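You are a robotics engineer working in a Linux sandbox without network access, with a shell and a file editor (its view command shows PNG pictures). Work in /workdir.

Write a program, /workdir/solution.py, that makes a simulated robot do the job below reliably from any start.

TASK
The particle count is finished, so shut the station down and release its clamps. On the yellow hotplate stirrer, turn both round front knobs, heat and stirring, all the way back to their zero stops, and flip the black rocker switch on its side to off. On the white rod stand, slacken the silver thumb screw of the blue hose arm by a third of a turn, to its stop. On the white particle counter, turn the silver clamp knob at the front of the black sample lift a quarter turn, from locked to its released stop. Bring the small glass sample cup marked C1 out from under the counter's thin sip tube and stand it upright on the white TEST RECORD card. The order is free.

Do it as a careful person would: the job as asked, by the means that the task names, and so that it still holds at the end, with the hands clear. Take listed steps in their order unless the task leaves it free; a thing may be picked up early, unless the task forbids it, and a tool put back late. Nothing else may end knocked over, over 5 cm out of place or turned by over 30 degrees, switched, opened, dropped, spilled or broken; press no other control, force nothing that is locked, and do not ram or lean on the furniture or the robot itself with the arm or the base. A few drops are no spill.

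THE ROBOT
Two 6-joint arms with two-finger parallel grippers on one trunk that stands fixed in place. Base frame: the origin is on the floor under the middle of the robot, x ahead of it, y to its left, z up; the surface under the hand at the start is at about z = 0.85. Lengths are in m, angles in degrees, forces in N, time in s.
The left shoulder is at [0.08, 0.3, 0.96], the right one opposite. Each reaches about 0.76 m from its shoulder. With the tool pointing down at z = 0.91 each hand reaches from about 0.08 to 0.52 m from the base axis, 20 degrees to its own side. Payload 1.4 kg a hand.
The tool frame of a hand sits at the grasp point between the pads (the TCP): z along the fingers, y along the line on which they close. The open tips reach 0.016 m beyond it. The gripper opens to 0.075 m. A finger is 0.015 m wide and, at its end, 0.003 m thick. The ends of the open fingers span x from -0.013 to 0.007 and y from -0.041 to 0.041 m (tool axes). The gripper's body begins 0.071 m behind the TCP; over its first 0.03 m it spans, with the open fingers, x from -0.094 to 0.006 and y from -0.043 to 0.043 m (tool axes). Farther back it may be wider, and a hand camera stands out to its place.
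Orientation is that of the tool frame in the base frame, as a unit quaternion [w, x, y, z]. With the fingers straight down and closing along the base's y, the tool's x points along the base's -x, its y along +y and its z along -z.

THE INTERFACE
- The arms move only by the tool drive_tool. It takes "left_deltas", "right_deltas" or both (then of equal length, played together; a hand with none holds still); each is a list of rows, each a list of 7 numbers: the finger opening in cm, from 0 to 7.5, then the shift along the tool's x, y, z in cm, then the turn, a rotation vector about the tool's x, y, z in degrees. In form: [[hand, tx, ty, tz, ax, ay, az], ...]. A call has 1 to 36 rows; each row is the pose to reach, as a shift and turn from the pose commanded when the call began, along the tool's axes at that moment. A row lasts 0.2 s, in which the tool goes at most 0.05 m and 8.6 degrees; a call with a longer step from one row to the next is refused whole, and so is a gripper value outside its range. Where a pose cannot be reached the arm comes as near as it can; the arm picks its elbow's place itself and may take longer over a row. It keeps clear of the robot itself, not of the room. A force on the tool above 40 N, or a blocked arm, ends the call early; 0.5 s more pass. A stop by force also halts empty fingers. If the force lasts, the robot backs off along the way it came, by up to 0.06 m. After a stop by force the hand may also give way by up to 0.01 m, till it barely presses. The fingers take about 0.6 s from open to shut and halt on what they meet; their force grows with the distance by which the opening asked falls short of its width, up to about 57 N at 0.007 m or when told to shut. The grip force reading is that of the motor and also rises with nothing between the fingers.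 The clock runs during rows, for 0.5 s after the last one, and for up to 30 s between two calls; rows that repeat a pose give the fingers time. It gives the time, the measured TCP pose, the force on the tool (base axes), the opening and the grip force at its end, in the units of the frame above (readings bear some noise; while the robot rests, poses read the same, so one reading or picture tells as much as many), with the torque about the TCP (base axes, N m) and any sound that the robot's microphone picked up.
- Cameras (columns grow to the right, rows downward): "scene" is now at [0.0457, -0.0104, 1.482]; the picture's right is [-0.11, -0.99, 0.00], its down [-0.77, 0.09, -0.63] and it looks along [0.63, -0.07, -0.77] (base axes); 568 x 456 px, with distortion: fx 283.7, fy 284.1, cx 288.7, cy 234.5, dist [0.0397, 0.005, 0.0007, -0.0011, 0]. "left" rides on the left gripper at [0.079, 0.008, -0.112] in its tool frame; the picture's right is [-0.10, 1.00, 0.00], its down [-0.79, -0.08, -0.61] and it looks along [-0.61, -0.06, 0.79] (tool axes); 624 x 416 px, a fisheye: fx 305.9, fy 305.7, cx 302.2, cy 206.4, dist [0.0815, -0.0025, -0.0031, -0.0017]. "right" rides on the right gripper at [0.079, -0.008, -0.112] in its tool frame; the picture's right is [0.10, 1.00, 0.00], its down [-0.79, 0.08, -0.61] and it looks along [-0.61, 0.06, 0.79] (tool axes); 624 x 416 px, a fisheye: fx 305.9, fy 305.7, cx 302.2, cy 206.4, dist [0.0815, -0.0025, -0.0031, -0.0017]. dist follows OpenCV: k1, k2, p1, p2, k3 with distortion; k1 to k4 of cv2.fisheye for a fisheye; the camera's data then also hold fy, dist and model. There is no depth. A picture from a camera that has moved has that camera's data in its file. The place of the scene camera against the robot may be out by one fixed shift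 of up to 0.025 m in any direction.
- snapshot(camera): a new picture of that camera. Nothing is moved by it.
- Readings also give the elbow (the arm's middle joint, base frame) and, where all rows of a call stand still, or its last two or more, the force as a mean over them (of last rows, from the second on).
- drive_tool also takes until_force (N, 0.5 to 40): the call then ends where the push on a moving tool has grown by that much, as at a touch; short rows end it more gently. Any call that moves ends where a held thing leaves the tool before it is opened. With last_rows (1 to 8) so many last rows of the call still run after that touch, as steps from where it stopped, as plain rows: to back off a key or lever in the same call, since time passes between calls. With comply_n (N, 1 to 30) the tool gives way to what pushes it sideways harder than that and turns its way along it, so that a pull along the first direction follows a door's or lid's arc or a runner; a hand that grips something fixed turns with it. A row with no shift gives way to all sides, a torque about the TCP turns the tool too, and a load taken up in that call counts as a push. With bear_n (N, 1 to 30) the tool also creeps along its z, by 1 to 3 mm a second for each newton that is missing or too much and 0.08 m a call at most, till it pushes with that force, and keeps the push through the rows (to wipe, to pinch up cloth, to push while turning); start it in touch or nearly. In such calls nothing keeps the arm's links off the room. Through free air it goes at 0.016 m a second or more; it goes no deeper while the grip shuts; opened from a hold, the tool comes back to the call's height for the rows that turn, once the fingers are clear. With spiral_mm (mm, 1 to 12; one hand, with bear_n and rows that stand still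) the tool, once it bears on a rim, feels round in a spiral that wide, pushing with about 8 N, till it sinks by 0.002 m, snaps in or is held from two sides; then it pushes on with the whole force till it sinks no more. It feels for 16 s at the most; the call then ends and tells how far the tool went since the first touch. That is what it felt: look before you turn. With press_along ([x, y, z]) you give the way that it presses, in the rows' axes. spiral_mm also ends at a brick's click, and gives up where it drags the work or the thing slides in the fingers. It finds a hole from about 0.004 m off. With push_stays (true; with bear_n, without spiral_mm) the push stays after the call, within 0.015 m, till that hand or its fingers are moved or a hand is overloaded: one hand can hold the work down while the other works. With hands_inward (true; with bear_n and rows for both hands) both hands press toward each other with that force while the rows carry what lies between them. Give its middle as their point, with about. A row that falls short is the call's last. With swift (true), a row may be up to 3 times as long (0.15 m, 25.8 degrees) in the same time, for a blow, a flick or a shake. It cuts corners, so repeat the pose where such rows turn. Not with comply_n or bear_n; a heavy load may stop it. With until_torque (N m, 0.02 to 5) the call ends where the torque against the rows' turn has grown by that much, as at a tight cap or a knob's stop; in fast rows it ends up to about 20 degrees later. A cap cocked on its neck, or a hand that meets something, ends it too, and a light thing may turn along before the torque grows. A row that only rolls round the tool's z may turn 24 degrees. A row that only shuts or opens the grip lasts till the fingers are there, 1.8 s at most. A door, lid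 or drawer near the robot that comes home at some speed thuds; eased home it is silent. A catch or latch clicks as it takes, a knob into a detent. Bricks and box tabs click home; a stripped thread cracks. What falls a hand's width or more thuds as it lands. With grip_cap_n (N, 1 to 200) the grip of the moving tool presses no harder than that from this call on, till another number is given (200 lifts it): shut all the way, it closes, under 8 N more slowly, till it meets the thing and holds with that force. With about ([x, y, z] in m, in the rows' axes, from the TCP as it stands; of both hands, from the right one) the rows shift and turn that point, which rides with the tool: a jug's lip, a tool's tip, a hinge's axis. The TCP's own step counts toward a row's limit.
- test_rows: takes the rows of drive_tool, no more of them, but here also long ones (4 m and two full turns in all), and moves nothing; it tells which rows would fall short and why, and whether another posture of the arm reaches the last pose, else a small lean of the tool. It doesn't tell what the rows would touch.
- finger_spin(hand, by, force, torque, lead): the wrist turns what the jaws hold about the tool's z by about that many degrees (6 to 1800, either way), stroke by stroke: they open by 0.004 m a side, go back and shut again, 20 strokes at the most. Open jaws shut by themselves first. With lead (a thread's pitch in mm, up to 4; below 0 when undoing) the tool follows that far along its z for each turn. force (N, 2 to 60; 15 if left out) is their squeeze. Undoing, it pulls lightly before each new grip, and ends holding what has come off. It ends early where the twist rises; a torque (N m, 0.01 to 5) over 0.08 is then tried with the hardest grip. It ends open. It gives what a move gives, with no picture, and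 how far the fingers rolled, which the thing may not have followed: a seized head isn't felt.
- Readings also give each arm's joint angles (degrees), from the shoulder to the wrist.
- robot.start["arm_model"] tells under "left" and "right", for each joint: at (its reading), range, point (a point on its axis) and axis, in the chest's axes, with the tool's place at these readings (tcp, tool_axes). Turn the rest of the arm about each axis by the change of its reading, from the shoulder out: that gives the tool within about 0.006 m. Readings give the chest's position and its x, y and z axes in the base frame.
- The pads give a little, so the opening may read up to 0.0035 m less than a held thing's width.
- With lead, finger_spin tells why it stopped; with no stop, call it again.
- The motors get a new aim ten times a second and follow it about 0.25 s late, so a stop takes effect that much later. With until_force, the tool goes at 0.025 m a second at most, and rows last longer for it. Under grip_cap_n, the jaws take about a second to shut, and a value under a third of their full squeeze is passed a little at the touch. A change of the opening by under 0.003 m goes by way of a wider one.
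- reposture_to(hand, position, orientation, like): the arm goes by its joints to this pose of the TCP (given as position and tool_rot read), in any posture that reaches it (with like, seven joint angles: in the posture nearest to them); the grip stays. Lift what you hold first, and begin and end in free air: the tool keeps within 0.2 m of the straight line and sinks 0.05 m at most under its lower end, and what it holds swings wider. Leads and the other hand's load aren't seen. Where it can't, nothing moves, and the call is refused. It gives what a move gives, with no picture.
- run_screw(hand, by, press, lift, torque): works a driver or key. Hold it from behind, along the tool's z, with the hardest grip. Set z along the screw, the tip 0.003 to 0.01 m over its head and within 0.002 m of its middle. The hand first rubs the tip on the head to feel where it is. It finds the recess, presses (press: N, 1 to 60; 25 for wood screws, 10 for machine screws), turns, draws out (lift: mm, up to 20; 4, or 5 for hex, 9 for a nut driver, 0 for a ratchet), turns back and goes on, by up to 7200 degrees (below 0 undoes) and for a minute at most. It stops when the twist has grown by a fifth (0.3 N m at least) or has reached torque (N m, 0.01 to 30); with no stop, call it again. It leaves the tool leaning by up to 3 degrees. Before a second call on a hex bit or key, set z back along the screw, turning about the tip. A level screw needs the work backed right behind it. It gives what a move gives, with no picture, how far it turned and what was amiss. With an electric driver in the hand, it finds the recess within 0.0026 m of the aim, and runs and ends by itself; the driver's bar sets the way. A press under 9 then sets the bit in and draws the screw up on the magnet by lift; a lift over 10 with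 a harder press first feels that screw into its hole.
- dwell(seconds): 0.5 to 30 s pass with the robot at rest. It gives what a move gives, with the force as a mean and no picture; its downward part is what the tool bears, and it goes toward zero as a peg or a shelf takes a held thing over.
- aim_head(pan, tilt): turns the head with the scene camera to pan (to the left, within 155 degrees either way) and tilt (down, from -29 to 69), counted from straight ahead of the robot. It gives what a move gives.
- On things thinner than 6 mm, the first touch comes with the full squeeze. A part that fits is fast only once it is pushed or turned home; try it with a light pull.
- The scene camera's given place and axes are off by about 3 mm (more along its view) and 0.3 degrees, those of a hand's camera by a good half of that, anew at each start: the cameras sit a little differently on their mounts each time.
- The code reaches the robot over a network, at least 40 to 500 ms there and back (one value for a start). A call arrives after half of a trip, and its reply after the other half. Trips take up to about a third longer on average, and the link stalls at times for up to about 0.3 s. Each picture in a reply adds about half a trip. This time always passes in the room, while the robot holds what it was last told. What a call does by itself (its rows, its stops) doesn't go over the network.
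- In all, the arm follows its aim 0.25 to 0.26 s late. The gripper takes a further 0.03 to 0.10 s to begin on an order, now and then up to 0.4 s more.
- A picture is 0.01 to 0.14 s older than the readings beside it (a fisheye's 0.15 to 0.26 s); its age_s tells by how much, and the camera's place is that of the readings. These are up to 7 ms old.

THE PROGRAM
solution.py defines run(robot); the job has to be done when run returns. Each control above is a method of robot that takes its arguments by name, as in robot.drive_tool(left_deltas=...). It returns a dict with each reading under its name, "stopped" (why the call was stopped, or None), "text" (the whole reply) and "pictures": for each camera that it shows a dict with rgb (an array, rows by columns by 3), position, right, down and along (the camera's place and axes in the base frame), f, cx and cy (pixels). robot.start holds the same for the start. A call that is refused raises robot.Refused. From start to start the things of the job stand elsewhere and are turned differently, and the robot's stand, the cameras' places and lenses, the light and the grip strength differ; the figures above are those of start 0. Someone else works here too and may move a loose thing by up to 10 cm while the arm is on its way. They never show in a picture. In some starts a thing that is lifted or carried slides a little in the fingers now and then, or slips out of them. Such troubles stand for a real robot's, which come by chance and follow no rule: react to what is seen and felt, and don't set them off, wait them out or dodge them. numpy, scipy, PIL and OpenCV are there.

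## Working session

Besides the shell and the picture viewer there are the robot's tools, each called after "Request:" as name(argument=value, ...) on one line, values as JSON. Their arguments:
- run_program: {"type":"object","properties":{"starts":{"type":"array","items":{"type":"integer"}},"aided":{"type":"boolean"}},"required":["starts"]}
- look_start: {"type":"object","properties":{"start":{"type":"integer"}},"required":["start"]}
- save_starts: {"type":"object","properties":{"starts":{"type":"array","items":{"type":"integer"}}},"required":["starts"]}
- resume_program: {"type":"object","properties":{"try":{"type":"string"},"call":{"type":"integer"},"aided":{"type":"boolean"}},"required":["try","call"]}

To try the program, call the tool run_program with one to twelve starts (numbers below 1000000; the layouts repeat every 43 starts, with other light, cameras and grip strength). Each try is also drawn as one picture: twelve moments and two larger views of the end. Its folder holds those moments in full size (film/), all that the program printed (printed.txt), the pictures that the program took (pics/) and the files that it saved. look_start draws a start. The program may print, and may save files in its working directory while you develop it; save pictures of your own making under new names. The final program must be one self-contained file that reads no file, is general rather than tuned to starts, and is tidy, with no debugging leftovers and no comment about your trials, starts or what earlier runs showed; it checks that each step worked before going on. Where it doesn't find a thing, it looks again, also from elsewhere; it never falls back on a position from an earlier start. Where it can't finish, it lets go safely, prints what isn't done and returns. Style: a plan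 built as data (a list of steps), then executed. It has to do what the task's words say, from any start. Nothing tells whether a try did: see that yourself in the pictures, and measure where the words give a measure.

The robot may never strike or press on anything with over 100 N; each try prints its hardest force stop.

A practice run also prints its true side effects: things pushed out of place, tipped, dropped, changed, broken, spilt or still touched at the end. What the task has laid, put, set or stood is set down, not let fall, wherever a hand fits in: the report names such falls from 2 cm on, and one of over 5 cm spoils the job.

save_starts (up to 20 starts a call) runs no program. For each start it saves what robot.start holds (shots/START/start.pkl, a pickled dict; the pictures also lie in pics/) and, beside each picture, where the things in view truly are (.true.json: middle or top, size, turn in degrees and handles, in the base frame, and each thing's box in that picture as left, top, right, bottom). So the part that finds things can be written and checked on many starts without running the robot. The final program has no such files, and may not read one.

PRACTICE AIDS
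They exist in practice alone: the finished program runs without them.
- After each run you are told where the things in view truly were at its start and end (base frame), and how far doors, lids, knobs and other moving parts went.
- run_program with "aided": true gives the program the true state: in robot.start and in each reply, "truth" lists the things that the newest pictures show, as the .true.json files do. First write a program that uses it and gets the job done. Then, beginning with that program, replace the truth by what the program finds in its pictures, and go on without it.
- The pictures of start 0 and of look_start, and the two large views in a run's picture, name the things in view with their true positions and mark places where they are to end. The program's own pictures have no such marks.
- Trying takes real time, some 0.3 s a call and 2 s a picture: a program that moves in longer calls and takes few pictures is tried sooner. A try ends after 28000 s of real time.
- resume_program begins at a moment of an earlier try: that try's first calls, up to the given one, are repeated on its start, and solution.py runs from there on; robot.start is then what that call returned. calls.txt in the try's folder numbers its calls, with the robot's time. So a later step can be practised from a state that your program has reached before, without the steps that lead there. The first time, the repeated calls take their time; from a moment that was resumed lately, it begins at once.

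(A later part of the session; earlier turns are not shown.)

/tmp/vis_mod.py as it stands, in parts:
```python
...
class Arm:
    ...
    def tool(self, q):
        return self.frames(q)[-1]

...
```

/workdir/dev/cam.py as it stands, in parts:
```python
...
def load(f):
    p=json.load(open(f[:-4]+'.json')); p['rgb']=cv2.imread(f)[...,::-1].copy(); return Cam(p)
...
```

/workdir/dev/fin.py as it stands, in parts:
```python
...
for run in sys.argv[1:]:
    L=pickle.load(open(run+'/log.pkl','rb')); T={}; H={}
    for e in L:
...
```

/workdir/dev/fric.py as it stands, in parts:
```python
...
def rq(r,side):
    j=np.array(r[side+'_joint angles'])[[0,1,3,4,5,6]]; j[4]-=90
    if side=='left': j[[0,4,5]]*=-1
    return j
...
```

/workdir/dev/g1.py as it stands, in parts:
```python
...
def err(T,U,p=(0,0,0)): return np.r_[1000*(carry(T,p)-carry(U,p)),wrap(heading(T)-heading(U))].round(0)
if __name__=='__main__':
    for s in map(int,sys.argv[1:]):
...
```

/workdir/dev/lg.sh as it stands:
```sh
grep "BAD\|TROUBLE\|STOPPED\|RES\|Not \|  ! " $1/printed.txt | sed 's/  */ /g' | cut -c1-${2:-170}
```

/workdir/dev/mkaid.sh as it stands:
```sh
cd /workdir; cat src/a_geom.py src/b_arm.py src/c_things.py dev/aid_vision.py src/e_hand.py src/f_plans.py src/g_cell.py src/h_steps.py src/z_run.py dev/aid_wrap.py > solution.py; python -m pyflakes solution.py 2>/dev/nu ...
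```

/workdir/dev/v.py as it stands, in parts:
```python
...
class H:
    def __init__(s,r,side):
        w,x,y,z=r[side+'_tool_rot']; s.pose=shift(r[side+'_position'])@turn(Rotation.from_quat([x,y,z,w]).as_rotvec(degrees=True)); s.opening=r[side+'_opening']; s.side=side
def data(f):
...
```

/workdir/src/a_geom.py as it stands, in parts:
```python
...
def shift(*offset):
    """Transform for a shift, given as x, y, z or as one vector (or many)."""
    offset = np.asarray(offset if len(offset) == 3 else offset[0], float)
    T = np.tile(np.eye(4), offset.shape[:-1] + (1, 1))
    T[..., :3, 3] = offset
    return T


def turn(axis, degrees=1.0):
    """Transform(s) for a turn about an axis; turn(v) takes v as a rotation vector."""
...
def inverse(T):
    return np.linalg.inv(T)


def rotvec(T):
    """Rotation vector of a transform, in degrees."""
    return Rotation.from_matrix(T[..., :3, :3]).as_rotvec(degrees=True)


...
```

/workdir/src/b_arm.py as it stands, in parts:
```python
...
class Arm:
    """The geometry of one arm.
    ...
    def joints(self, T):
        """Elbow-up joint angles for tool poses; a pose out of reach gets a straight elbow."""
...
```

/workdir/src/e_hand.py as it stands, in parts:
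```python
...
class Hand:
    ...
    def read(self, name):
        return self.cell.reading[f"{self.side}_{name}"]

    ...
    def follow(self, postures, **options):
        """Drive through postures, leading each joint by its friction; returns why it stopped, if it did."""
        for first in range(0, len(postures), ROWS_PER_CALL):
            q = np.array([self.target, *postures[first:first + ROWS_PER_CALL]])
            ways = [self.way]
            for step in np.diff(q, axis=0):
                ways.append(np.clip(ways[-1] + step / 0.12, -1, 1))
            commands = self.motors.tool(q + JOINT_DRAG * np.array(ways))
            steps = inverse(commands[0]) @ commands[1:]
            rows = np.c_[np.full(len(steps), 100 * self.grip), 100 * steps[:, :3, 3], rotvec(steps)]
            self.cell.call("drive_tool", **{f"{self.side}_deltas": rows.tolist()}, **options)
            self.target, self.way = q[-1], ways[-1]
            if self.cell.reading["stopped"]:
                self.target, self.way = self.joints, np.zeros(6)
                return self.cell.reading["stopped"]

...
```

```bash
cd /workdir && sh dev/lg.sh runs/011_start96; grep "press_switch>glide\|slacken_screw>turn_dial" runs/011_start96/printed.txt | grep -v reach | sed 's/  */ /g' | cut -c1-170
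```

```text
 9 RES pointer_angle 119.76768579945542 0.0s
 9 RES plan_stroke left 135 lean 10 0.4s
 23 RES turn_dial heat knob 133.3 True 2.1s
 26 RES pointer_angle -0.20813976930969602 0.0s
 29 TROUBLE the pointer of the stirring knob cannot be made out @ zero_knob>inspect>pointer>pointer_angle
 32 RES pointer_angle 128.80193963193534 0.0s
 32 RES plan_stroke left 144 lean 10 0.5s
 46 TROUBLE the fingers missed the stirring knob @ zero_knob>turn_dial
 52 RES pointer_angle 129.22066148261788 0.0s
 52 RES plan_stroke left 144 lean 10 0.4s
STOPPED 68 stopped in row 5 (left hand): the force on the tool passed its limit at 40 N (the readings are from after the stop); the commanded pose is now the measured one
 70 RES turn_dial stirring knob 143.2 False 2.1s
 73 RES pointer_angle 2.289188874839965 0.0s
 73 RES plan_press left [ 0.74 -0.52 -0.42] 0.0s
 81 TROUBLE the left arm does not get to its place @ switch_off>press_switch>settle
 81 RES plan_press left [ 0.74 -0.52 -0.42] 0.0s
 99 RES displays_lit False 0.0s
 99 RES plan_stroke right 135 lean 20 1.2s
103 RES plan_stroke right 85 lean 30 0.7s
137 RES turn_dial thumb screw 85.3 False 5.1s
140 RES plan_stroke right 50 lean 0 0.1s
156 RES turn_dial thumb screw 47.6 True 1.3s
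168 RES cup_is_on_card False [ 308.3 -124.6 22.3] 0.0s
168 RES plan_haul right [ 0.71 -0.23 -0.67] op 0.075 card True cup in C [-0.018 0.116 0.024] 0.4s
206 RES cup_is_on_card True [0.4 0.2 1.7] 0.0s
206 RES plan_stroke right 105 lean 34 0.6s
221 RES turn_dial clamp knob 103.5 True 2.1s
224 RES star_angle 90.20617163229254 0.1s
230 RES cup_is_on_card True [-1.7 0.6 0.8] 0.0s
 94 193.6 l switch_off>press_switch>glide lag [ 3.2 14.8 5.2] rot [-2.2 -0.3 0.5] op 0.1 F [3.5, 2.2, -0.5] M [-0.03, 0.1, -0.09] z 0.9146
 95 195.7 l switch_off>press_switch>glide lag [2.7 1.8 8.1] rot [-0.6 -0.8 0.5] op 0.1 F [-3.0, -0.3, -0.7] M [0.03, -0.04, 0.11] z 0.9176
 96 197.8 l switch_off>press_switch>glide lag [ 2.6 2.2 -4.1] rot [-0.1 0.3 -0.9] op 0.1 F [13.1, 2.4, -0.6] M [0.01, 0.13, 0.02] z 0.9302
115 240.0 r slacken_screw>turn_dial>squeeze lag [ 1. 2.6 -3.5] rot [-0.6 0.4 -0.1] op 24.4 F [-7.0, -2.8, 0.5] M [-0.02, -0.06, 0.06] z 1.1550
116 244.5 r slacken_screw>turn_dial lag [ 3.7 0. -15.8] rot [-1.2 0. -0.1] op 24.4 F [-6.2, -3.5, -0.2] M [0.11, -0.3, 0.04] z 1.1394
117 245.8 r slacken_screw>turn_dial>lower_until_it_rests>glide lag [ 2.9 0.6 -17.4] rot [-1.5 0. -0.2] op 24.4 F [-0.3, -0.6, 0.8] M [0.03, -0.3, 0.04] z 1.1347
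118 247.0 r slacken_screw>turn_dial>lower_until_it_rests>glide lag [ 2.9 0.1 -15.4] rot [-1.5 0. -0.1] op 24.4 F [7.1, 3.7, 0.9] M [0.01, -0.16, -0.01] z 1.1337
119 248.3 r slacken_screw>turn_dial>lower_until_it_rests>glide lag [ 3. -0.1 -14.7] rot [-1.5 0. -0.1] op 24.4 F [8.0, 3.4, 1.3] M [0.0, -0.08, -0.05] z 1.1315
120 249.6 r slacken_screw>turn_dial>lower_until_it_rests>glide lag [ 2.9 -0.6 -16.2] rot [-1.7 0. -0.2] op 24.4 F [7.7, 4.6, 1.1] M [0.03, -0.14, -0.01] z 1.1270
121 250.9 r slacken_screw>turn_dial>lower_until_it_rests>glide lag [ 3.2 0.1 -16.1] rot [-1.7 0. -0.2] op 24.4 F [7.5, 2.9, 1.2] M [0.0, -0.11, -0.03] z 1.1241
122 252.2 r slacken_screw>turn_dial>lower_until_it_rests>glide lag [ 2.5 0. -20.1] rot [-1.9 0. -0.2] op 24.4 F [9.7, 4.1, 0.9] M [0.07, -0.14, 0.0] z 1.1171
123 253.4 r slacken_screw>turn_dial>lower_until_it_rests>glide lag [ 2.4 -0.1 -19.8] rot [-1.9 0. -0.2] op 24.4 F [9.9, 3.9, 0.6] M [0.03, -0.18, -0.03] z 1.1144
124 254.7 r slacken_screw>turn_dial>lower_until_it_rests>glide lag [ 2.4 0. -19.1] rot [-1.9 0. -0.2] op 24.4 F [8.0, 4.1, 1.0] M [0.01, -0.14, 0.01] z 1.1121
125 256.0 r slacken_screw>turn_dial>lower_until_it_rests>glide lag [ 2.2 0.4 -18.2] rot [-1.9 0. -0.2] op 24.4 F [4.5, 2.5, -0.2] M [0.04, -0.13, 0.01] z 1.1100
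126 257.3 r slacken_screw>turn_dial>lower_until_it_rests>glide lag [ 2.7 0.5 -18. ] rot [-1.9 0. -0.2] op 24.4 F [7.0, 4.1, 0.8] M [0.01, -0.1, -0.01] z 1.1072
127 258.6 r slacken_screw>turn_dial>lower_until_it_rests>glide lag [ 3.1 0.5 -18.6] rot [-1.9 0. -0.2] op 24.4 F [7.4, 3.0, 0.4] M [-0.03, -0.05, 0.01] z 1.1036
128 259.9 r slacken_screw>turn_dial>lower_until_it_rests>glide lag [ 2.7 0.3 -17.8] rot [-2. 0. -0.3] op 24.4 F [6.3, 3.6, 0.9] M [-0.01, -0.07, 0.03] z 1.1014
129 261.2 r slacken_screw>turn_dial>lower_until_it_rests>glide lag [ 2.8 0.9 -20.3] rot [-2.1 0.1 -0.3] op 24.4 F [7.3, 2.9, 0.4] M [-0.02, -0.1, -0.02] z 1.0959
130 262.5 r slacken_screw>turn_dial>lower_until_it_rests>glide lag [ 2.6 0.8 -22.4] rot [-2.1 0.1 -0.3] op 24.4 F [9.3, 3.9, -0.7] M [0.04, -0.14, -0.02] z 1.0908
131 263.8 r slacken_screw>turn_dial>lower_until_it_rests>glide lag [ 2.7 0.7 -21.1] rot [-2.1 0.1 -0.3] op 24.4 F [5.2, 3.0, -0.8] M [-0.01, -0.16, 0.01] z 1.0891
132 265.1 r slacken_screw>turn_dial>lower_until_it_rests>glide lag [ 2.9 0.7 -20. ] rot [-2.1 0.1 -0.2] op 24.4 F [8.5, 4.3, 0.5] M [-0.03, -0.07, -0.02] z 1.0872
133 266.3 r slacken_screw>turn_dial>lower_until_it_rests>glide lag [ 3. 0.6 -20.2] rot [-2.1 0.1 -0.2] op 24.4 F [8.4, 4.2, 0.1] M [-0.02, -0.02, 0.01] z 1.0840
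134 267.6 r slacken_screw>turn_dial>lower_until_it_rests>glide lag [ 2.7 0.3 -17.5] rot [-1.4 0.2 -0.2] op 24.4 F [13.0, 5.2, 0.4] M [-0.01, 0.0, -0.01] z 1.0837
135 269.1 r slacken_screw>turn_dial>let_go lag [ 0.9 -1.6 -2.2] rot [ 0.1 0.2 -0.1] op 24.4 F [-4.2, -1.1, 1.5] M [-0.05, 0.18, 0.03] z 1.0815
136 270.8 r slacken_screw>turn_dial>let_go lag [ 0.9 -1.6 -2.1] rot [ 0.1 0.2 -0.3] op 46.1 F [-0.3, 0.2, 0.8] M [0.05, 0.01, -0.01] z 1.0816
137 273.0 r slacken_screw>turn_dial>let_go lag [ 1.3 3.2 -8.1] rot [-1.1 -0.1 0. ] op 46.1 F [8.3, 4.7, -0.4] M [-0.09, 0.08, -0.06] z 1.0778
152 302.8 r slacken_screw>turn_dial>squeeze lag [ 0.1 -0.1 -0.2] rot [ 0. -0. 0.] op 24.2 F [-0.8, -0.1, 2.1] M [-0.11, 0.22, -0.06] z 1.0814
153 306.0 r slacken_screw>turn_dial lag [-0.3 3.3 0.6] rot [-0.3 0.2 2.1] op 24.1 F [3.5, 1.4, 0.8] M [0.24, 0.26, -0.02] z 1.0819
154 307.5 r slacken_screw>turn_dial>let_go lag [ 0.6 -0.3 -0.5] rot [0.1 0.1 0.1] op 24.1 F [-7.9, -3.0, 1.7] M [-0.05, 0.26, -0.06] z 1.0814
155 309.6 r slacken_screw>turn_dial>let_go lag [0.1 0.2 0.4] rot [0.2 0.1 0.1] op 46.4 F [-4.9, -2.7, -1.0] M [0.02, -0.02, -0.02] z 1.0823
156 311.6 r slacken_screw>turn_dial>let_go lag [ 1.8 0.4 -8.6] rot [0.5 0.5 0.1] op 46.4 F [8.2, 3.7, 0.6] M [-0.03, 0.06, 0.03] z 1.0741
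```

```bash
cd /workdir && sed -n '/^ 29 /,/^ 96 /p' runs/011_start96/printed.txt | sed 's/  */ /g; s/zero_knob>//; s/turn_dial>//; s/switch_off>//' | cut -c1-150
```

```text
 29 FIT left hotplate ok 0.33 65 m2 0.2 step [ 0.2 -0.1 0.4 -0.1 -0.1 0. ] n 1 0.6s
 29 TROUBLE the pointer of the stirring knob cannot be made out @ inspect>pointer>pointer_angle
 30 68.8 l inspect>go_to>travel lag [ 1.2 0.6 -1.2] rot [-0.2 0.3 -0.1] op 74.6 F [7.0, -2.8, 3.1] M [-0.03, 0.06, -0.01] z 0.9925
 32 FIT left hotplate ok 0.48 88 m2 1.6 step [ 0. 1.7 1. 0. -0.2 0.3] n 1 0.6s
 32 RES pointer_angle 128.80193963193534 0.0s
 32 RES plan_stroke left 144 lean 10 0.5s
 33 76.8 l reach>go_to>travel lag [0.1 1.1 4.3] rot [-0.6 -0.2 -0.2] op 56.4 F [-9.0, 3.6, -4.1] M [-0.02, -0.09, 0.02] z 0.9861
 35 FIT left hotplate ok 0.54 73 m2 1.4 step [-1.1 -1.4 -0.9 -0.1 0.3 -0.4] n 1 0.6s
 36 81.4 l reach>settle>glide lag [-0.4 1.1 0.8] rot [-0.3 -0.2 -0.1] op 56.4 F [-8.2, 3.9, -2.2] M [-0.04, -0.04, 0.05] z 0.9399
 38 FIT left hotplate ok 0.33 41 m2 1.2 step [ 1.4 0.3 0.7 0. -0.1 -0. ] n 1 0.6s
 39 85.5 l reach>settle>glide lag [-2.6 0.5 -6. ] rot [0.9 0.6 0. ] op 56.4 F [-1.5, 0.5, -1.4] M [0.01, 0.02, 0.04] z 0.9252
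 40 86.8 l reach>settle>glide lag [ 0.7 -0.6 -3.1] rot [0.3 0.1 0.1] op 56.4 F [5.7, -3.1, -0.1] M [0.0, 0.03, 0.05] z 0.9281
 41 88.1 l reach>settle>glide lag [ 0.9 -0.1 -0. ] rot [-0.1 -0.1 -0.1] op 56.4 F [2.7, -1.8, -1.0] M [-0.02, -0.07, 0.02] z 0.9312
 42 89.7 l reach>settle>glide lag [ 0.2 -0.7 9.4] rot [-0.7 -0.6 -0.2] op 56.4 F [-14.5, 4.9, -2.7] M [-0.06, -0.08, 0.07] z 0.9227
 43 91.2 l reach>settle>glide lag [ 1.7 -1.1 -4.9] rot [ 0. -0.1 0.4] op 56.4 F [5.6, -3.5, 2.5] M [-0.02, 0.02, 0.0] z 0.9084
 44 92.4 l reach>settle>glide lag [ 1. 0.3 11. ] rot [-0.7 -0.6 -0.3] op 56.4 F [-7.3, 4.0, -1.8] M [-0.01, -0.01, -0.01] z 0.9243
 45 93.9 l reach>settle>glide lag [ 0.3 -0.5 -6.5] rot [0.1 0.9 0.2] op 56.4 F [6.8, -4.2, 5.3] M [0.03, 0.07, 0.02] z 0.9068
 46 100.8 l squeeze lag [2.8 0.4 1.1] rot [-0.7 -0.2 -0.1] op 47.9 F [-0.6, 0.2, 2.2] M [-0.1, 0.31, 0.01] z 0.9079
 46 TROUBLE the fingers missed the stirring knob @ turn_dial
 47 102.7 l let_go lag [3.4 2.3 4. ] rot [-0.9 -0.1 0. ] op 34.2 F [-4.2, 1.8, 0.8] M [-0.03, -0.17, -0.02] z 0.9119
 48 104.4 l let_go lag [7.5 2.8 7.2] rot [-2.1 -0.4 0.1] op 56.0 F [6.6, -2.1, 3.8] M [0.07, 0.12, 0.0] z 0.9151
 49 106.5 l let_go lag [-7. -0.4 -5. ] rot [2.7 0.8 0.1] op 56.2 F [12.5, -4.0, 4.8] M [0.02, 0.09, -0.04] z 0.9684
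 50 110.7 l inspect>go_to>travel lag [ 0.3 -1.8 -7.5] rot [ 0.5 0.5 -0.1] op 75.0 F [9.3, -4.3, 2.7] M [0.02, 0.04, -0.09] z 0.9861
 52 FIT left hotplate ok 0.53 103 m2 2.3 step [ 0.1 2.3 0.9 0.1 -0.2 0.4] n 1 0.7s
 52 RES pointer_angle 129.22066148261788 0.0s
 52 RES plan_stroke left 144 lean 10 0.4s
 53 118.1 l reach>go_to>travel lag [1. 0.4 7.5] rot [-0.8 -0.1 -0.1] op 56.0 F [-8.8, 4.3, -4.1] M [-0.01, -0.05, 0.04] z 0.9890
 55 FIT left hotplate ok 0.54 71 m2 1.6 step [-0.8 -1.5 -0.8 -0.1 0.3 -0.4] n 1 0.5s
 56 122.5 l reach>settle>glide lag [-1.2 0.1 -0.8] rot [-0.1 -0.4 0.1] op 56.0 F [-7.7, 2.6, -2.0] M [0.01, 0.05, 0.03] z 0.9381
 58 FIT left hotplate ok 0.32 40 m2 0.5 step [ 0.9 0.2 0.3 0. -0. -0. ] n 1 0.8s
 59 126.5 l reach>settle>glide lag [-0.4 1.8 -1.3] rot [0.4 0.4 0.1] op 56.0 F [-13.3, 5.8, -3.8] M [-0.11, -0.08, 0.0] z 0.9298
 60 127.9 l reach>settle>glide lag [ 0.2 -0.2 -4.6] rot [0.3 0.4 0.2] op 56.0 F [14.3, -6.5, 2.9] M [0.02, 0.09, -0.04] z 0.9266
 61 129.2 l reach>settle>glide lag [-0.5 0.3 -1.8] rot [ 0.1 0.2 -0.2] op 56.0 F [9.7, -4.0, 1.3] M [0.05, 0.06, 0.0] z 0.9293
 62 130.8 l reach>settle>glide lag [-1. 0.3 5.5] rot [-0.4 -0.4 -0. ] op 56.0 F [-12.9, 5.5, -3.8] M [-0.04, -0.12, 0.01] z 0.9187
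 63 132.1 l reach>settle>glide lag [ 1.1 -0.8 1.4] rot [-0.3 -0.3 -0. ] op 56.0 F [-9.0, 4.0, -2.1] M [-0.04, -0.05, -0.01] z 0.9146
 64 133.4 l reach>settle>glide lag [-1.1 0. -2.3] rot [0.4 0.2 0.1] op 56.0 F [-10.9, 4.9, -2.9] M [-0.07, -0.09, 0.03] z 0.9109
 65 134.7 l reach>settle>glide lag [ 1. 0.4 -3.6] rot [ 0.1 -0.1 -0.1] op 56.0 F [12.4, -6.5, 1.4] M [0.01, 0.11, 0.01] z 0.9096
 66 138.2 l squeeze lag [ 5.2 -1.1 7.8] rot [-1.4 -0.7 0.2] op 32.8 F [10.2, -4.4, 2.1] M [0.04, -0.02, -0.04] z 0.9174
 67 145.3 l turn_dial lag [ 5.1 -3.7 10.9] rot [ 1.8 -0. 0.6] op 32.8 F [-13.0, 4.0, 0.2] M [0.19, 0.1, -0.09] z 0.9209
STOPPED 68 stopped in row 5 (left hand): the force on the tool passed its limit at 40 N (the readings are from after the stop); the commanded pose is 
 68 147.6 l let_go lag [0. 0. 0.] rot [ 0. -0. -0.] op 32.4 F [-4.9, 0.5, -1.5] M [0.01, -0.05, -0.04] z 0.9171
 69 149.2 l let_go lag [-0.4 0.2 -1.6] rot [-0. 0. -0.] op 56.4 F [10.8, -3.6, 1.1] M [0.02, 0.05, -0.01] z 0.9155
 70 151.3 l let_go lag [-0.3 0.3 6.7] rot [ 0.9 0.1 -0.1] op 56.4 F [12.4, -6.5, 3.2] M [0.07, 0.12, -0.04] z 0.9805
 70 RES turn_dial stirring knob 143.2 False 2.1s
 71 155.0 l inspect>go_to>travel lag [-1.6 -0.2 -4. ] rot [-0.2 0.6 -0.2] op 74.7 F [2.7, -1.6, -0.4] M [0.04, -0.03, 0.07] z 0.9895
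 73 FIT left hotplate ok 0.52 101 m2 2.1 step [ 0. 2.1 0.8 0.1 -0.1 0.4] n 1 0.8s
 73 RES pointer_angle 2.289188874839965 0.0s
 73 RES plan_press left [ 0.74 -0.52 -0.42] 0.0s
 74 162.1 l press_switch>go_to>travel lag [1.1 4.3 6.6] rot [-0.4 -0.9 0.2] op 0.1 F [2.2, -0.5, 0.3] M [-0.03, 0.1, 0.08] z 0.9408
 76 FIT left hotplate ok 0.41 71 m2 1.1 step [-0.2 0.6 1.4 0. -0.4 -0.2] n 1 1.0s
 77 166.9 l press_switch>settle>glide lag [ 1.5 -2.4 1.4] rot [-0.1 -0.1 0.3] op 0.1 F [-9.2, -0.9, -0.2] M [0.01, -0.08, -0.05] z 0.9168
 79 FIT left hotplate ok 0.58 33 m2 0.2 step [-0.1 0.1 0.5 -0. -0.1 -0. ] n 1 1.0s
 80 171.6 l press_switch>settle>glide lag [ 4.4 -0.7 16.5] rot [-0.5 -2. 1.3] op 0.1 F [-18.2, -1.3, -0.4] M [0.07, 0.01, -0.11] z 0.9260
 81 173.3 l press_switch>settle>glide lag [ -4.7 0.3 -20.6] rot [ 0.5 2.1 -1.4] op 0.1 F [15.2, 2.7, 2.0] M [0.2, 0.49, -0.06] z 0.8888
 81 TROUBLE the left arm does not get to its place @ press_switch>settle
 81 RES plan_press left [ 0.74 -0.52 -0.42] 0.0s
 82 175.0 l press_switch>go_to>travel lag [ -4. 0.9 -12.9] rot [ 0.7 1.6 -1.7] op 0.1 F [14.5, 1.1, -0.9] M [-0.02, 0.11, 0.06] z 0.9214
 84 FIT left hotplate ok 0.35 60 m2 2.7 step [ 0.9 0.4 1.6 -0.1 -0.4 -0. ] n 1 0.8s
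 85 179.5 l press_switch>settle>glide lag [ 2.7 -2.3 11.9] rot [ 0.1 -0.9 1.2] op 0.1 F [-13.8, -1.3, 0.2] M [0.04, -0.01, 0.03] z 0.9273
 86 180.8 l press_switch>settle>glide lag [-1.6 1.2 -5.5] rot [-0.1 0.5 -0.4] op 0.1 F [3.8, 1.4, 1.6] M [-0.01, 0.04, -0.05] z 0.9099
 87 182.0 l press_switch>settle>glide lag [-1. -1. -2.8] rot [ 0.1 0.2 -0.2] op 0.1 F [-4.4, -0.7, -1.6] M [0.04, -0.01, -0.02] z 0.9126
 89 FIT left hotplate ok 0.53 29 m2 0.1 step [ 0.2 0.2 0.3 -0. -0. -0. ] n 1 0.8s
 90 186.6 l press_switch>settle>glide lag [ 2.8 0.6 16.5] rot [-0.6 -1.9 1.2] op 0.1 F [-18.0, -0.8, -1.0] M [0.01, -0.09, -0.07] z 0.9259
 91 188.3 l press_switch>settle>glide lag [-2.1 0.1 -5.1] rot [ 0.4 0.9 -0.7] op 0.1 F [-11.5, -0.2, -0.7] M [0.0, -0.05, -0.05] z 0.9043
 92 189.6 l press_switch>settle>glide lag [-0.5 -0.3 -6.7] rot [ 0.2 0.6 -0.4] op 0.1 F [1.4, 0.7, -0.7] M [-0.03, -0.01, -0.01] z 0.9028
 93 190.8 l press_switch>settle>glide lag [-1.2 -0.6 -4.7] rot [ 0.1 0.5 -0.2] op 0.1 F [9.5, 0.3, -0.3] M [-0.03, 0.07, -0.02] z 0.9048
 94 193.6 l press_switch>glide lag [ 3.2 14.8 5.2] rot [-2.2 -0.3 0.5] op 0.1 F [3.5, 2.2, -0.5] M [-0.03, 0.1, -0.09] z 0.9146
 95 195.7 l press_switch>glide lag [2.7 1.8 8.1] rot [-0.6 -0.8 0.5] op 0.1 F [-3.0, -0.3, -0.7] M [0.03, -0.04, 0.11] z 0.9176
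 96 197.8 l press_switch>glide lag [ 2.6 2.2 -4.1] rot [-0.1 0.3 -0.9] op 0.1 F [13.1, 2.4, -0.6] M [0.01, 0.13, 0.02] z 0.9302
```

```bash
cd /workdir && for s in 48 57; do echo == $s; sed -n '/plan_press/,/displays_lit/p' runs/011_start$s/printed.txt | sed 's/  */ /g; s/switch_off>//' | cut -c1-150; done
```

```text
== 48
 51 RES plan_press left [ 0.82 -0.38 -0.42] 0.0s
 52 101.2 l press_switch>go_to>travel lag [0.6 2.6 3.9] rot [ 0. -0.6 0. ] op 10.8 F [1.2, -0.6, 2.2] M [-0.04, 0.12, 0.01] z 0.9381
 54 FIT left hotplate ok 0.40 75 m2 1.4 step [ 2.4 -0.3 -1.1 -0.1 -0.1 0.1] n 1 0.6s
 55 104.5 l press_switch>settle>glide lag [ 1.6 -1.5 4.6] rot [-0.2 -0.3 0.2] op 0.0 F [-8.9, -0.9, 0.1] M [0.03, -0.06, -0.08] z 0.9194
 56 105.5 l press_switch>settle>glide lag [-1.9 0.7 -7.1] rot [-0. 0.4 -0.3] op 0.0 F [2.1, 1.0, 1.7] M [0.04, 0.04, 0.01] z 0.9078
 57 106.5 l press_switch>settle>glide lag [ 1.1 -0.7 3.3] rot [-0.2 -0.3 0.2] op 0.0 F [-6.8, -1.3, -0.2] M [0.01, -0.04, 0.04] z 0.9181
 59 FIT left hotplate ok 0.61 41 m2 0.2 step [-0.1 -0.5 0.2 -0. -0.1 -0.1] n 1 0.8s
 60 109.9 l press_switch>settle>glide lag [ 1.8 -0.5 3.5] rot [ 0.1 -0.4 0.2] op 0.0 F [-8.4, -0.8, -0.2] M [0.03, -0.07, -0.06] z 0.9123
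 61 110.8 l press_switch>settle>glide lag [ 0.5 -0.4 4. ] rot [ 0.2 -0.1 0.1] op 0.0 F [-2.2, 0.4, -0.4] M [0.02, -0.08, -0.03] z 0.9128
 62 111.8 l press_switch>settle>glide lag [ -3. -0.5 -10.7] rot [ 0. 0.8 -0.3] op 0.0 F [6.6, 1.0, -0.7] M [0.0, 0.04, -0.06] z 0.8982
 63 113.0 l press_switch>settle>glide lag [1.6 1.1 6.9] rot [-0.3 -0.4 0.3] op 0.0 F [-15.6, -2.2, -0.2] M [0.06, -0.17, -0.01] z 0.9157
 64 115.4 l press_switch>glide lag [-0.5 14.2 -7.4] rot [-1.8 0.5 -0.4] op 0.0 F [4.0, 2.3, -0.8] M [-0.02, -0.16, -0.07] z 0.9015
 65 117.1 l press_switch>glide lag [-0.9 0.9 -1.7] rot [-0.1 0.1 -0.5] op 0.0 F [-13.4, -2.5, -0.8] M [0.0, -0.05, 0.1] z 0.9071
 66 118.9 l press_switch>glide lag [-1.7 -0.9 -8.3] rot [ 0.2 1. -1.3] op 0.0 F [8.4, 2.3, 0.1] M [-0.03, 0.1, 0.07] z 0.9255
 67 122.1 l inspect>go_to>travel lag [-0.8 0.7 5.5] rot [ 0.1 -1.6 0.7] op 74.6 F [-2.5, 0.4, -2.3] M [-0.03, -0.1, 0.01] z 0.9986
 69 FIT left hotplate ok 0.62 120 m2 0.5 step [-0.3 -1.1 0.2 -0.1 0. -0. ] n 1 0.8s
 69 RES displays_lit False 0.0s
== 57
 51 RES plan_press left [ 0.88 -0.23 -0.42] 0.0s
 52 99.0 l press_switch>go_to>travel lag [0.3 1.2 3.3] rot [ 0.3 -0.1 -0.2] op 30.0 F [0.8, -1.5, 2.4] M [-0.02, 0.08, 0.04] z 0.9371
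 54 FIT left hotplate ok 0.37 55 m2 1.0 step [ 0.7 1. -1.3 0.2 -0.3 0.1] n 1 0.7s
 55 102.5 l press_switch>settle>glide lag [0.6 1.1 3.1] rot [-0.1 -0.2 0.2] op 0.0 F [-9.0, 1.4, -0.4] M [0.02, -0.07, -0.03] z 0.9177
 57 FIT left hotplate ok 0.46 39 m2 0.5 step [ 0.2 -0.1 0.3 -0. -0.2 0. ] n 1 0.4s
 58 105.6 l press_switch>settle>glide lag [1.5 0.3 0.2] rot [-0.1 -0.2 0.3] op 0.0 F [-8.4, 1.4, -0.8] M [0.0, -0.03, -0.05] z 0.9088
 59 106.6 l press_switch>settle>glide lag [-1.4 -0.6 -8.1] rot [ 0.2 0.6 -0.4] op 0.0 F [8.2, -0.5, -1.5] M [0.05, -0.06, -0.01] z 0.9006
 60 107.8 l press_switch>settle>glide lag [0.7 0. 1.9] rot [ 0. -0. 0.2] op 0.0 F [1.3, 0.6, -2.2] M [-0.01, -0.07, 0.01] z 0.9105
 61 108.7 l press_switch>settle>glide lag [-0.1 -0.6 -0.8] rot [-0.1 -0. 0.1] op 0.0 F [1.6, 0.1, -1.0] M [-0.06, -0.01, -0.06] z 0.9078
 62 111.1 l press_switch>glide lag [ 3.1 14.1 8.3] rot [-1.8 -0.7 0. ] op 0.0 F [-6.9, 3.1, 0.3] M [0.0, -0.05, -0.05] z 0.9170
 63 112.9 l press_switch>glide lag [-0.2 0.8 -1.9] rot [-0.2 0.5 -0.5] op 0.0 F [9.0, -0.7, -0.5] M [-0.03, 0.04, 0.07] z 0.9068
 64 114.7 l press_switch>glide lag [-0.5 -0.2 -0.4] rot [-0.1 0.6 -0.5] op 0.0 F [7.5, 0.7, -0.3] M [-0.01, 0.05, 0.05] z 0.9332
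 65 117.9 l inspect>go_to>travel lag [-1.3 -0.6 1.3] rot [ 0.3 -0.7 0.2] op 74.9 F [0.4, -0.8, -0.7] M [-0.05, -0.06, -0.13] z 0.9785
 67 FIT left hotplate ok 0.58 114 m2 0.4 step [-0.5 -0.9 -0.3 -0.1 0.1 -0. ] n 1 0.8s
 67 RES displays_lit False 0.0s
```

```bash
cd /workdir && cat dev/v.py | head -20; cat > dev/cmd.py <<'EOF'
import pickle,sys,numpy as np
sys.path.insert(0,'dev')
exec(open('src/a_geom.py').read()); exec(open('src/b_arm.py').read())
np.set_printoptions(suppress=True,linewidth=200)
def rep(o,side):
    w,x,y,z=o[side+'_tool_rot']; return shift(o[side+'_position'])@turn(Rotation.from_quat([x,y,z,w]).as_rotvec(degrees=True))
def track(run,side):
    L=pickle.load(open(run+'/log.pkl','rb')); A=Arm(side)
    C=shift(0.395,0.3*(1 if side=='left' else -1),0.89)@turn(Y,180)
    out=[]
    for e in L:
        if e['kind']=='drive_tool' and side+'_deltas' in e['kw']:
            rows=np.array(e['kw'][side+'_deltas'])
            path=C@shift(rows[:,1:4]/100)@turn(rows[:,4:])
            C=path[-1]
            M=rep(e['out'],side)
            if e['out']['stopped']: C=M
            j=np.array(e['out'][side+'_joint angles'])
            out.append(dict(n=e['n'],C=C,M=M,qc=A.joints(C),qm=A.joints(M),j=j,path=A.joints(path),where=e['where'],t=e['out']['time'],kind='d'))
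        elif e['kind']=='dwell' and out:
            M=rep(e['out'],side); out.append(dict(out[-1],n=e['n'],M=M,qm=A.joints(M),where='dwell',kind='w',t=e['out']['time']))
    return out
if __name__=='__main__':
    for r in track(sys.argv[1],sys.argv[2]):
        if int(sys.argv[3])<=r['n']<=int(sys.argv[4]):
            print(r['n'],'%-14s'%r['where'][-14:],len(r['path']),'qc',np.round(r['qc'],1),'qm-qc',np.round(r['qm']-r['qc'],2),'M-C',np.round(1000*(r['M'][:3,3]-r['C'][:3,3]),1))
EOF
python dev/cmd.py runs/011_start96 left 1 8;python dev/cmd.py runs/011_start96 left 33 46;  python dev/cmd.py runs/011_start96 left 66 68; python dev/cmd.py runs/011_start96 left 74 96
```

```text
import sys,os,time,types,json,pickle,glob
sys.path.insert(0,'/workdir/dev')
src=''.join(open('/workdir/src/'+f).read() for f in sorted(os.listdir('/workdir/src')) if f[0] in 'abcd' and f.endswith('.py'))
open('/tmp/vis_mod.py','w').write(src); sys.path.insert(0,'/tmp')
from vis_mod import *
from ds import items
np.set_printoptions(precision=4,suppress=True,linewidth=190)
class H:
    def __init__(s,r,side):
        w,x,y,z=r[side+'_tool_rot']; s.pose=shift(r[side+'_position'])@turn(Rotation.from_quat([x,y,z,w]).as_rotvec(degrees=True)); s.opening=r[side+'_opening']; s.side=side
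def data(f):
    p=json.load(open(f[:-4]+'.json')); p['rgb']=cv2.imread(f)[...,::-1].copy(); return p
def pic(it):
    h=H(it['e']['reading'],it['camera']) if it['camera']!='scene' else None
    P=Picture(it['camera'],data(it['file']))
    if h: P.ride_on(h.pose,Arm(h.side).joints(h.pose),h.opening)
    P.hand=h; P.file=it['file']; return P
def find(run,name):
    return [it for it in items('runs/'+run) if name in it['file']][0]
def draw(P,edges,pose,k=2,box=None,label='',gamma=0.8,mask=True,size=None):
1 survey>glide   5 qc [-0.1 23.4 77.4 78.5 -0.  -0.1] qm-qc [ 0.34  0.48  1.44 -1.48  0.47  0.33] M-C [ 0.5  0.9 -9.1]
3 ws>park>travel 12 qc [ 23.9 -48.3 127.   51.   -1.6  -0.6] qm-qc [ 1.51  0.03  0.87 -0.66  2.43  1.24] M-C [ 1.1 -0.1 -4.2]
5 dwell          12 qc [ 23.9 -48.3 127.   51.   -1.6  -0.6] qm-qc [ 1.21 -0.07  1.01 -0.77  1.89  0.92] M-C [ 1.   0.1 -4.5]
7 t>go_to>travel 19 qc [-19.6  50.2  34.   63.  -14.  -19.5] qm-qc [ 0.17 -0.73  3.44 -2.42  0.56 -0.01] M-C [ 0.4 -0.1 -9.5]
8 dwell          19 qc [-19.6  50.2  34.   63.  -14.  -19.5] qm-qc [ 0.15 -0.51  2.05 -2.16  0.53 -0.16] M-C [ 2.9 -1.2 -3.8]
33 h>go_to>travel 20 qc [-24.7  48.1  40.2  55.3  -6.   49.6] qm-qc [ 0.56 -1.41  2.53 -1.99  0.22 -0.08] M-C [1.7 4.7 1.6]
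34 dwell          20 qc [-24.7  48.1  40.2  55.3  -6.   49.6] qm-qc [ 0.55 -1.38  2.46 -1.94  0.22 -0.09] M-C [1.7 4.6 1.7]
36 h>settle>glide 5 qc [-23.9  56.5  35.6  51.9  -5.4  50.5] qm-qc [ 0.15 -2.26  4.08 -2.53  0.22 -0.12] M-C [-1.4  1.6  1.9]
37 dwell          5 qc [-23.9  56.5  35.6  51.9  -5.4  50.5] qm-qc [ 0.14 -2.52  4.62 -2.93  0.13 -0.1 ] M-C [-1.4  1.7  2. ]
39 h>settle>glide 2 qc [-23.8  60.5  29.6  54.7  -5.4  50.6] qm-qc [ 0.09 -2.41  5.41 -3.18  0.2  -0.17] M-C [-1.9  1.3 -3.2]
40 h>settle>glide 2 qc [-23.8  58.7  30.6  53.4  -5.6  50.6] qm-qc [ 0.1  -0.29  3.63 -2.2   0.38 -0.13] M-C [ -1.4   0.5 -15.9]
41 h>settle>glide 2 qc [-23.8  57.7  31.9  52.9  -5.8  50.5] qm-qc [ 0.13  0.09  2.77 -1.99  0.49 -0.13] M-C [ -0.1  -0.  -14.8]
42 h>settle>glide 4 qc [-23.6  63.9  25.6  54.   -5.5  50.8] qm-qc [ 0.06 -2.44  4.35 -2.8   0.31 -0.37] M-C [-0.2 -0.4  3.4]
43 h>settle>glide 3 qc [-23.6  64.7  26.1  53.6  -5.5  51. ] qm-qc [ 0.03 -1.84  4.13 -3.21  0.4  -0.02] M-C [ 1.3 -1.5 -0.6]
44 h>settle>glide 2 qc [-23.6  63.5  24.8  55.   -5.8  50.3] qm-qc [ 0.13 -1.65  4.21 -3.22  0.66  0.16] M-C [ 1.6 -1.1 -3.2]
45 h>settle>glide 3 qc [-23.8  64.6  28.   53.2  -6.   50.6] qm-qc [ 0.03 -0.5  -0.   -1.05  0.02 -0.09] M-C [ 3.9 -1.4  7.2]
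46 n_dial>squeeze 6 qc [-23.8  64.6  28.   53.2  -6.   50.6] qm-qc [ 0.13 -0.59  0.23 -1.87 -0.16 -0.02] M-C [ 6.6 -0.9  8.5]
66 n_dial>squeeze 6 qc [-23.5  63.8  25.4  53.9  -5.5  50.6] qm-qc [ 0.17 -0.76  3.04 -3.33  0.26  0.3 ] M-C [ 4.8 -0.7 -4.4]
67 knob>turn_dial 30 qc [-21.3  63.2  27.3  59.4 -23.  -92.7] qm-qc [ 0.   -1.07  1.4  -2.68  0.67  1.51] M-C [ 4.6 -4.   7.4]
68 rn_dial>let_go 5 qc [-21.5  63.   27.8  57.1 -22.4 -91.3] qm-qc [0. 0. 0. 0. 0. 0.] M-C [0. 0. 0.]
74 h>go_to>travel 14 qc [ 8.  49.9 65.7  0.8 33.9 18. ] qm-qc [ 0.34 -1.69  0.9  -1.33  0.31 -0.6 ] M-C [-0.1  2.7 16.1]
75 dwell          14 qc [ 8.  49.9 65.7  0.8 33.9 18. ] qm-qc [ 0.25 -1.66  0.89 -1.33  0.38 -0.59] M-C [-0.1  1.5 15.9]
77 h>settle>glide 5 qc [ 4.9 61.6 48.4  6.2 31.7 16.9] qm-qc [ 0.35 -1.71  1.49 -1.72  0.41 -0.16] M-C [ 0.4  3.  14.2]
78 dwell          5 qc [ 4.9 61.6 48.4  6.2 31.7 16.9] qm-qc [ 0.35 -1.78  1.69 -1.96  0.41 -0.2 ] M-C [ 0.4  3.  14.3]
80 h>settle>glide 4 qc [ 4.6 71.  31.5 13.9 31.4 16.5] qm-qc [ 0.26 -3.22  2.45 -3.77  0.45 -0.3 ] M-C [ 4.4  2.2 32.1]
81 h>settle>glide 4 qc [ 4.8 71.7 32.6 15.  31.3 16.8] qm-qc [ 0.14 -1.63  1.86 -2.58  0.36 -0.49] M-C [ 2.9  0.7 13.5]
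82 h>go_to>travel 4 qc [ 8.  48.6 65.7  2.3 34.3 18.9] qm-qc [ 0.1   0.94  0.73 -0.54  0.26 -1.02] M-C [ -1.9  -0.4 -13.8]
83 dwell          4 qc [ 8.  48.6 65.7  2.3 34.3 18.9] qm-qc [ 0.01  0.49  0.8  -1.11  0.02 -1.06] M-C [-0.4 -0.6 -7.8]
85 h>settle>glide 4 qc [ 5.2 60.6 48.5  5.9 32.1 17.4] qm-qc [ 0.22 -1.26  0.61 -1.13  0.58 -0.27] M-C [ 0.7  1.1 13.9]
86 h>settle>glide 2 qc [ 5.8 60.8 50.8  4.7 31.9 16.9] qm-qc [-0.07 -1.13  0.4  -0.84  0.42 -0.35] M-C [ 0.9 -2.1 12.9]
87 h>settle>glide 2 qc [ 5.5 60.5 49.1  5.5 32.3 17.1] qm-qc [ 0.01 -0.88  1.94 -1.71  0.12 -0.53] M-C [-1.4 -0.6  1.1]
88 dwell          2 qc [ 5.5 60.5 49.1  5.5 32.3 17.1] qm-qc [ 0.01 -0.86  1.82 -1.62  0.12 -0.53] M-C [-1.3 -0.6  1.4]
90 h>settle>glide 4 qc [ 4.8 70.9 30.4 14.1 31.5 16.8] qm-qc [ 0.27 -3.67  4.6  -4.32  0.48 -0.53] M-C [ 1.   1.8 23. ]
91 h>settle>glide 4 qc [ 4.7 72.7 28.9 16.2 31.4 17. ] qm-qc [ 0.31 -3.    3.68 -2.9   0.63 -0.64] M-C [ 0.2  1.7 17.4]
92 h>settle>glide 2 qc [ 4.6 70.7 30.8 14.1 31.3 17.1] qm-qc [ 0.29 -0.75  1.81 -1.6   0.6  -0.61] M-C [-0.5  1.6  0.7]
93 h>settle>glide 2 qc [ 4.7 69.8 31.7 13.4 31.4 17. ] qm-qc [ 0.18 -0.58  2.11 -1.49  0.42 -0.51] M-C [-1.4  0.7 -4.2]
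94 s_switch>glide 9 qc [ 1.8 69.2 32.3 11.8 28.9 15.2] qm-qc [ 1.14 -1.03  2.28 -1.83 -0.78  0.01] M-C [ 1.3 16.2  0.5]
95 s_switch>glide 6 qc [ 5.6 71.1 30.  14.3 32.2 17.4] qm-qc [-0.14 -2.02  2.22 -2.11 -0.18 -0.75] M-C [ 1.  -1.6 13.9]
96 s_switch>glide 6 qc [ 8.1 48.4 65.7  1.2 34.3 18.9] qm-qc [ 0.02  1.4  -0.92 -0.02  0.08 -1.3 ] M-C [ 2.2 -0.4 -8.4]
```

```bash
cd /workdir && cat > dev/fr.py <<'EOF'
import sys; sys.path.insert(0,'dev')
from cmd_ import *
def jac(A,q):
    T=A.tool(q); J=np.zeros((6,6))
    for k in range(6):
        T2=A.tool(q+1e-3*np.eye(6)[k]); J[:3,k]=(T2[:3,3]-T[:3,3])/np.radians(1e-3); J[3:,k]=rotvec(T2@inverse(T))/1e-3
    return J
if __name__=='__main__':
    side=sys.argv[2]; A=Arm(side); prev=None
    for r in track(sys.argv[1],side):
        tau=jac(A,r['qm']).T@r['w']
        if int(sys.argv[3])<=r['n']<=int(sys.argv[4]) and prev is not None:
            print(r['n'],'%-8s'%r['where'][-8:],len(r['path']),'q',np.round(r['qm'][1:4],1),'j',r['j'][[1,3,4]],'dc',np.round((r['qc']-prev['qc'])[1:4],2),'dm',np.round((r['qm']-prev['qm'])[1:4],2),'e',np.round((r['qm']-r['qc'])[1:4],2),'tau',np.round(tau[1:4],2))
        prev=r
EOF
mv dev/cmd.py dev/cmd_.py; sed -i "s/t=e\['out'\]\['time'\]/w=np.r_[e['out'][side+'_wrist_force'],e['out'][side+'_ft_torque']],t=e['out']['time']/" dev/cmd_.py; python dev/fr.py runs/011_start96 left 69 97; python dev/fr.py runs/011_start96 left 33 46
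```

```text
69 l>let_go 3 q [62.3 29.4 56.1] j [62.3 29.3 56.3] dc [0. 0. 0.] dm [-0.66  1.67 -1.01] e [-0.66  1.67 -1.01] tau [-0.97 -2.1  -2.43]
70 l>let_go 6 q [52.2 33.7 61.9] j [52.1 33.8 62. ] dc [-9.19  2.24  7.21] dm [-10.08   4.31   5.85] e [-1.56  3.74 -2.37] tau [-1.24 -2.83 -3.14]
71 o>travel 14 q [42.9 47.1 51.3] j [42.6 47.5 51.1] dc [-10.28  15.45 -12.15] dm [ -9.34  13.41 -10.65] e [-0.62  1.7  -0.87] tau [ 0.33 -0.34 -0.62]
72 dwell    14 q [42.9 47.1 51.3] j [42.6 47.5 51.1] dc [0. 0. 0.] dm [ 0.03 -0.08  0.04] e [-0.59  1.62 -0.83] tau [ 0.18 -0.33 -0.51]
74 o>travel 14 q [48.2 66.6 -0.5] j [48.1 66.8 -0.5] dc [  6.44  20.28 -51.32] dm [  5.33  19.57 -51.82] e [-1.69  0.9  -1.33] tau [-0.09 -0.4  -0.22]
75 dwell    14 q [48.3 66.6 -0.5] j [48.1 66.8 -0.5] dc [0. 0. 0.] dm [ 0.03 -0.02  0.  ] e [-1.66  0.89 -1.33] tau [-0.49  0.    0.11]
77 le>glide 5 q [59.9 49.8  4.5] j [59.6 50.4  4.2] dc [ 11.7  -17.37   5.41] dm [ 11.65 -16.76   5.01] e [-1.71  1.49 -1.72] tau [0.27 1.45 1.15]
78 dwell    5 q [59.8 50.   4.3] j [59.6 50.4  4.2] dc [0. 0. 0.] dm [-0.07  0.2  -0.24] e [-1.78  1.69 -1.96] tau [0.77 1.7  1.21]
80 le>glide 4 q [67.8 33.9 10.2] j [67.6 34.2 10.2] dc [  9.42 -16.89   7.7 ] dm [  7.99 -16.13   5.88] e [-3.22  2.45 -3.77] tau [0.52 2.24 2.3 ]
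81 le>glide 4 q [70.1 34.4 12.5] j [69.9 34.7 12.5] dc [0.67 1.13 1.09] dm [2.26 0.53 2.28] e [-1.63  1.86 -2.58] tau [-1.68 -2.57 -2.01]
82 o>travel 4 q [49.5 66.4  1.7] j [49.4 66.5  1.8] dc [-23.15  33.07 -12.76] dm [-20.58  31.95 -10.72] e [ 0.94  0.73 -0.54] tau [ 0.38 -2.29 -1.74]
83 dwell    4 q [49.  66.5  1.2] j [49.4 66.5  1.8] dc [0. 0. 0.] dm [-0.45  0.07 -0.57] e [ 0.49  0.8  -1.11] tau [ 0.5  -1.72 -1.37]
85 le>glide 4 q [59.3 49.1  4.8] j [59.1 49.6  4.4] dc [ 12.04 -17.2    3.65] dm [ 10.29 -17.39   3.63] e [-1.26  0.61 -1.13] tau [0.01 1.92 1.69]
86 le>glide 2 q [59.7 51.2  3.9] j [59.5 51.5  3.7] dc [ 0.25  2.32 -1.18] dm [ 0.37  2.11 -0.89] e [-1.13  0.4  -0.84] tau [-1.13 -1.29 -0.76]
87 le>glide 2 q [59.6 51.1  3.8] j [59.4 51.4  3.7] dc [-0.38 -1.65  0.79] dm [-0.13 -0.12 -0.08] e [-0.88  1.94 -1.71] tau [1.16 1.39 0.86]
88 dwell    2 q [59.6 51.   3.9] j [59.4 51.4  3.7] dc [0. 0. 0.] dm [ 0.02 -0.11  0.09] e [-0.86  1.82 -1.62] tau [1.1  1.25 0.76]
90 le>glide 4 q [67.2 35.   9.8] j [67.  35.4  9.6] dc [ 10.42 -18.75   8.57] dm [  7.61 -15.98   5.87] e [-3.67  4.6  -4.32] tau [0.82 2.42 2.29]
91 le>glide 4 q [69.7 32.6 13.3] j [69.5 33.  13. ] dc [ 1.81 -1.49  2.06] dm [ 2.48 -2.41  3.48] e [-3.    3.68 -2.9 ] tau [0.83 1.71 1.61]
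92 le>glide 2 q [70.  32.6 12.5] j [69.6 33.4 12.2] dc [-1.99  1.93 -2.  ] dm [ 0.26  0.06 -0.71] e [-0.75  1.81 -1.6 ] tau [ 0.42  0.11 -0.07]
93 le>glide 2 q [69.2 33.8 11.9] j [68.9 34.3 11.8] dc [-0.95  0.9  -0.73] dm [-0.78  1.21 -0.62] e [-0.58  2.11 -1.49] tau [-0.05 -1.02 -1.12]
94 ch>glide 9 q [68.2 34.5  9.9] j [67.8 35.3  9.5] dc [-0.51  0.53 -1.64] dm [-0.96  0.69 -1.98] e [-1.03  2.28 -1.83] tau [ 0.36 -0.12 -0.26]
95 ch>glide 6 q [69.1 32.2 12.2] j [68.7 32.9 11.8] dc [ 1.84 -2.27  2.49] dm [ 0.84 -2.33  2.21] e [-2.02  2.22 -2.11] tau [0.5  0.61 0.47]
96 ch>glide 6 q [49.8 64.8  1.1] j [49.7 65.   1.2] dc [-22.64  35.71 -13.11] dm [-19.22  32.57 -11.03] e [ 1.4  -0.92 -0.02] tau [ 0.37 -2.01 -1.53]
97 o>travel 14 q [39.4 52.4 46.9] j [39.3 52.6 46.9] dc [ -7.91 -16.41  48.42] dm [-10.41 -12.35  45.76] e [-1.1   3.14 -2.69] tau [ 0.41 -0.09 -0.36]
33 o>travel 20 q [46.7 42.7 53.3] j [46.4 43.1 53.2] dc [  9.45 -12.19   6.35] dm [  7.2  -10.37   5.26] e [-1.41  2.53 -1.99] tau [1.81 2.78 2.38]
34 dwell    20 q [46.7 42.6 53.4] j [46.4 43.1 53.2] dc [0. 0. 0.] dm [ 0.03 -0.08  0.05] e [-1.38  2.46 -1.94] tau [1.35 2.11 1.82]
36 le>glide 5 q [54.3 39.7 49.4] j [54.  40.1 49.1] dc [ 8.43 -4.6  -3.39] dm [ 7.55 -2.97 -3.98] e [-2.26  4.08 -2.53] tau [1.31 2.23 2.08]
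37 dwell    5 q [54.  40.2 49. ] j [54.  40.1 49.1] dc [0. 0. 0.] dm [-0.26  0.53 -0.41] e [-2.52  4.62 -2.93] tau [1.23 2.11 1.94]
39 le>glide 2 q [58.1 35.  51.5] j [58.1 35.  51.7] dc [ 4.01 -5.97  2.8 ] dm [ 4.12 -5.18  2.56] e [-2.41  5.41 -3.18] tau [0.88 0.78 0.51]
40 le>glide 2 q [58.4 34.3 51.2] j [58.2 34.4 51.2] dc [-1.89  1.01 -1.33] dm [ 0.23 -0.76 -0.35] e [-0.29  3.63 -2.2 ] tau [-0.04 -0.96 -1.3 ]
41 le>glide 2 q [57.8 34.7 50.9] j [57.9 34.5 51.2] dc [-0.92  1.33 -0.52] dm [-0.54  0.46 -0.31] e [ 0.09  2.77 -1.99] tau [ 0.46 -0.21 -0.61]
42 le>glide 4 q [61.5 30.  51.2] j [61.2 30.4 51.1] dc [ 6.19 -6.34  1.15] dm [ 3.65 -4.76  0.34] e [-2.44  4.35 -2.8 ] tau [1.9  3.19 3.35]
43 le>glide 3 q [62.9 30.3 50.3] j [62.7 30.5 50.3] dc [ 0.78  0.53 -0.46] dm [ 1.38  0.31 -0.87] e [-1.84  4.13 -3.21] tau [-1.75 -1.95 -1.63]
44 le>glide 2 q [61.8 29.  51.8] j [61.7 29.  51.9] dc [-1.24 -1.38  1.44] dm [-1.05 -1.29  1.44] e [-1.65  4.21 -3.22] tau [1.26 1.87 1.9 ]
45 le>glide 3 q [64.1 28.  52.1] j [64.1 27.9 52.2] dc [ 1.17  3.22 -1.85] dm [ 2.32 -1.    0.33] e [-0.5  -0.   -1.05] tau [-3.43 -3.08 -2.17]
46 >squeeze 6 q [64.  28.2 51.3] j [63.9 28.4 51.3] dc [0. 0. 0.] dm [-0.09  0.23 -0.83] e [-0.59  0.23 -1.87] tau [-1.06 -0.46  0.12]
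```

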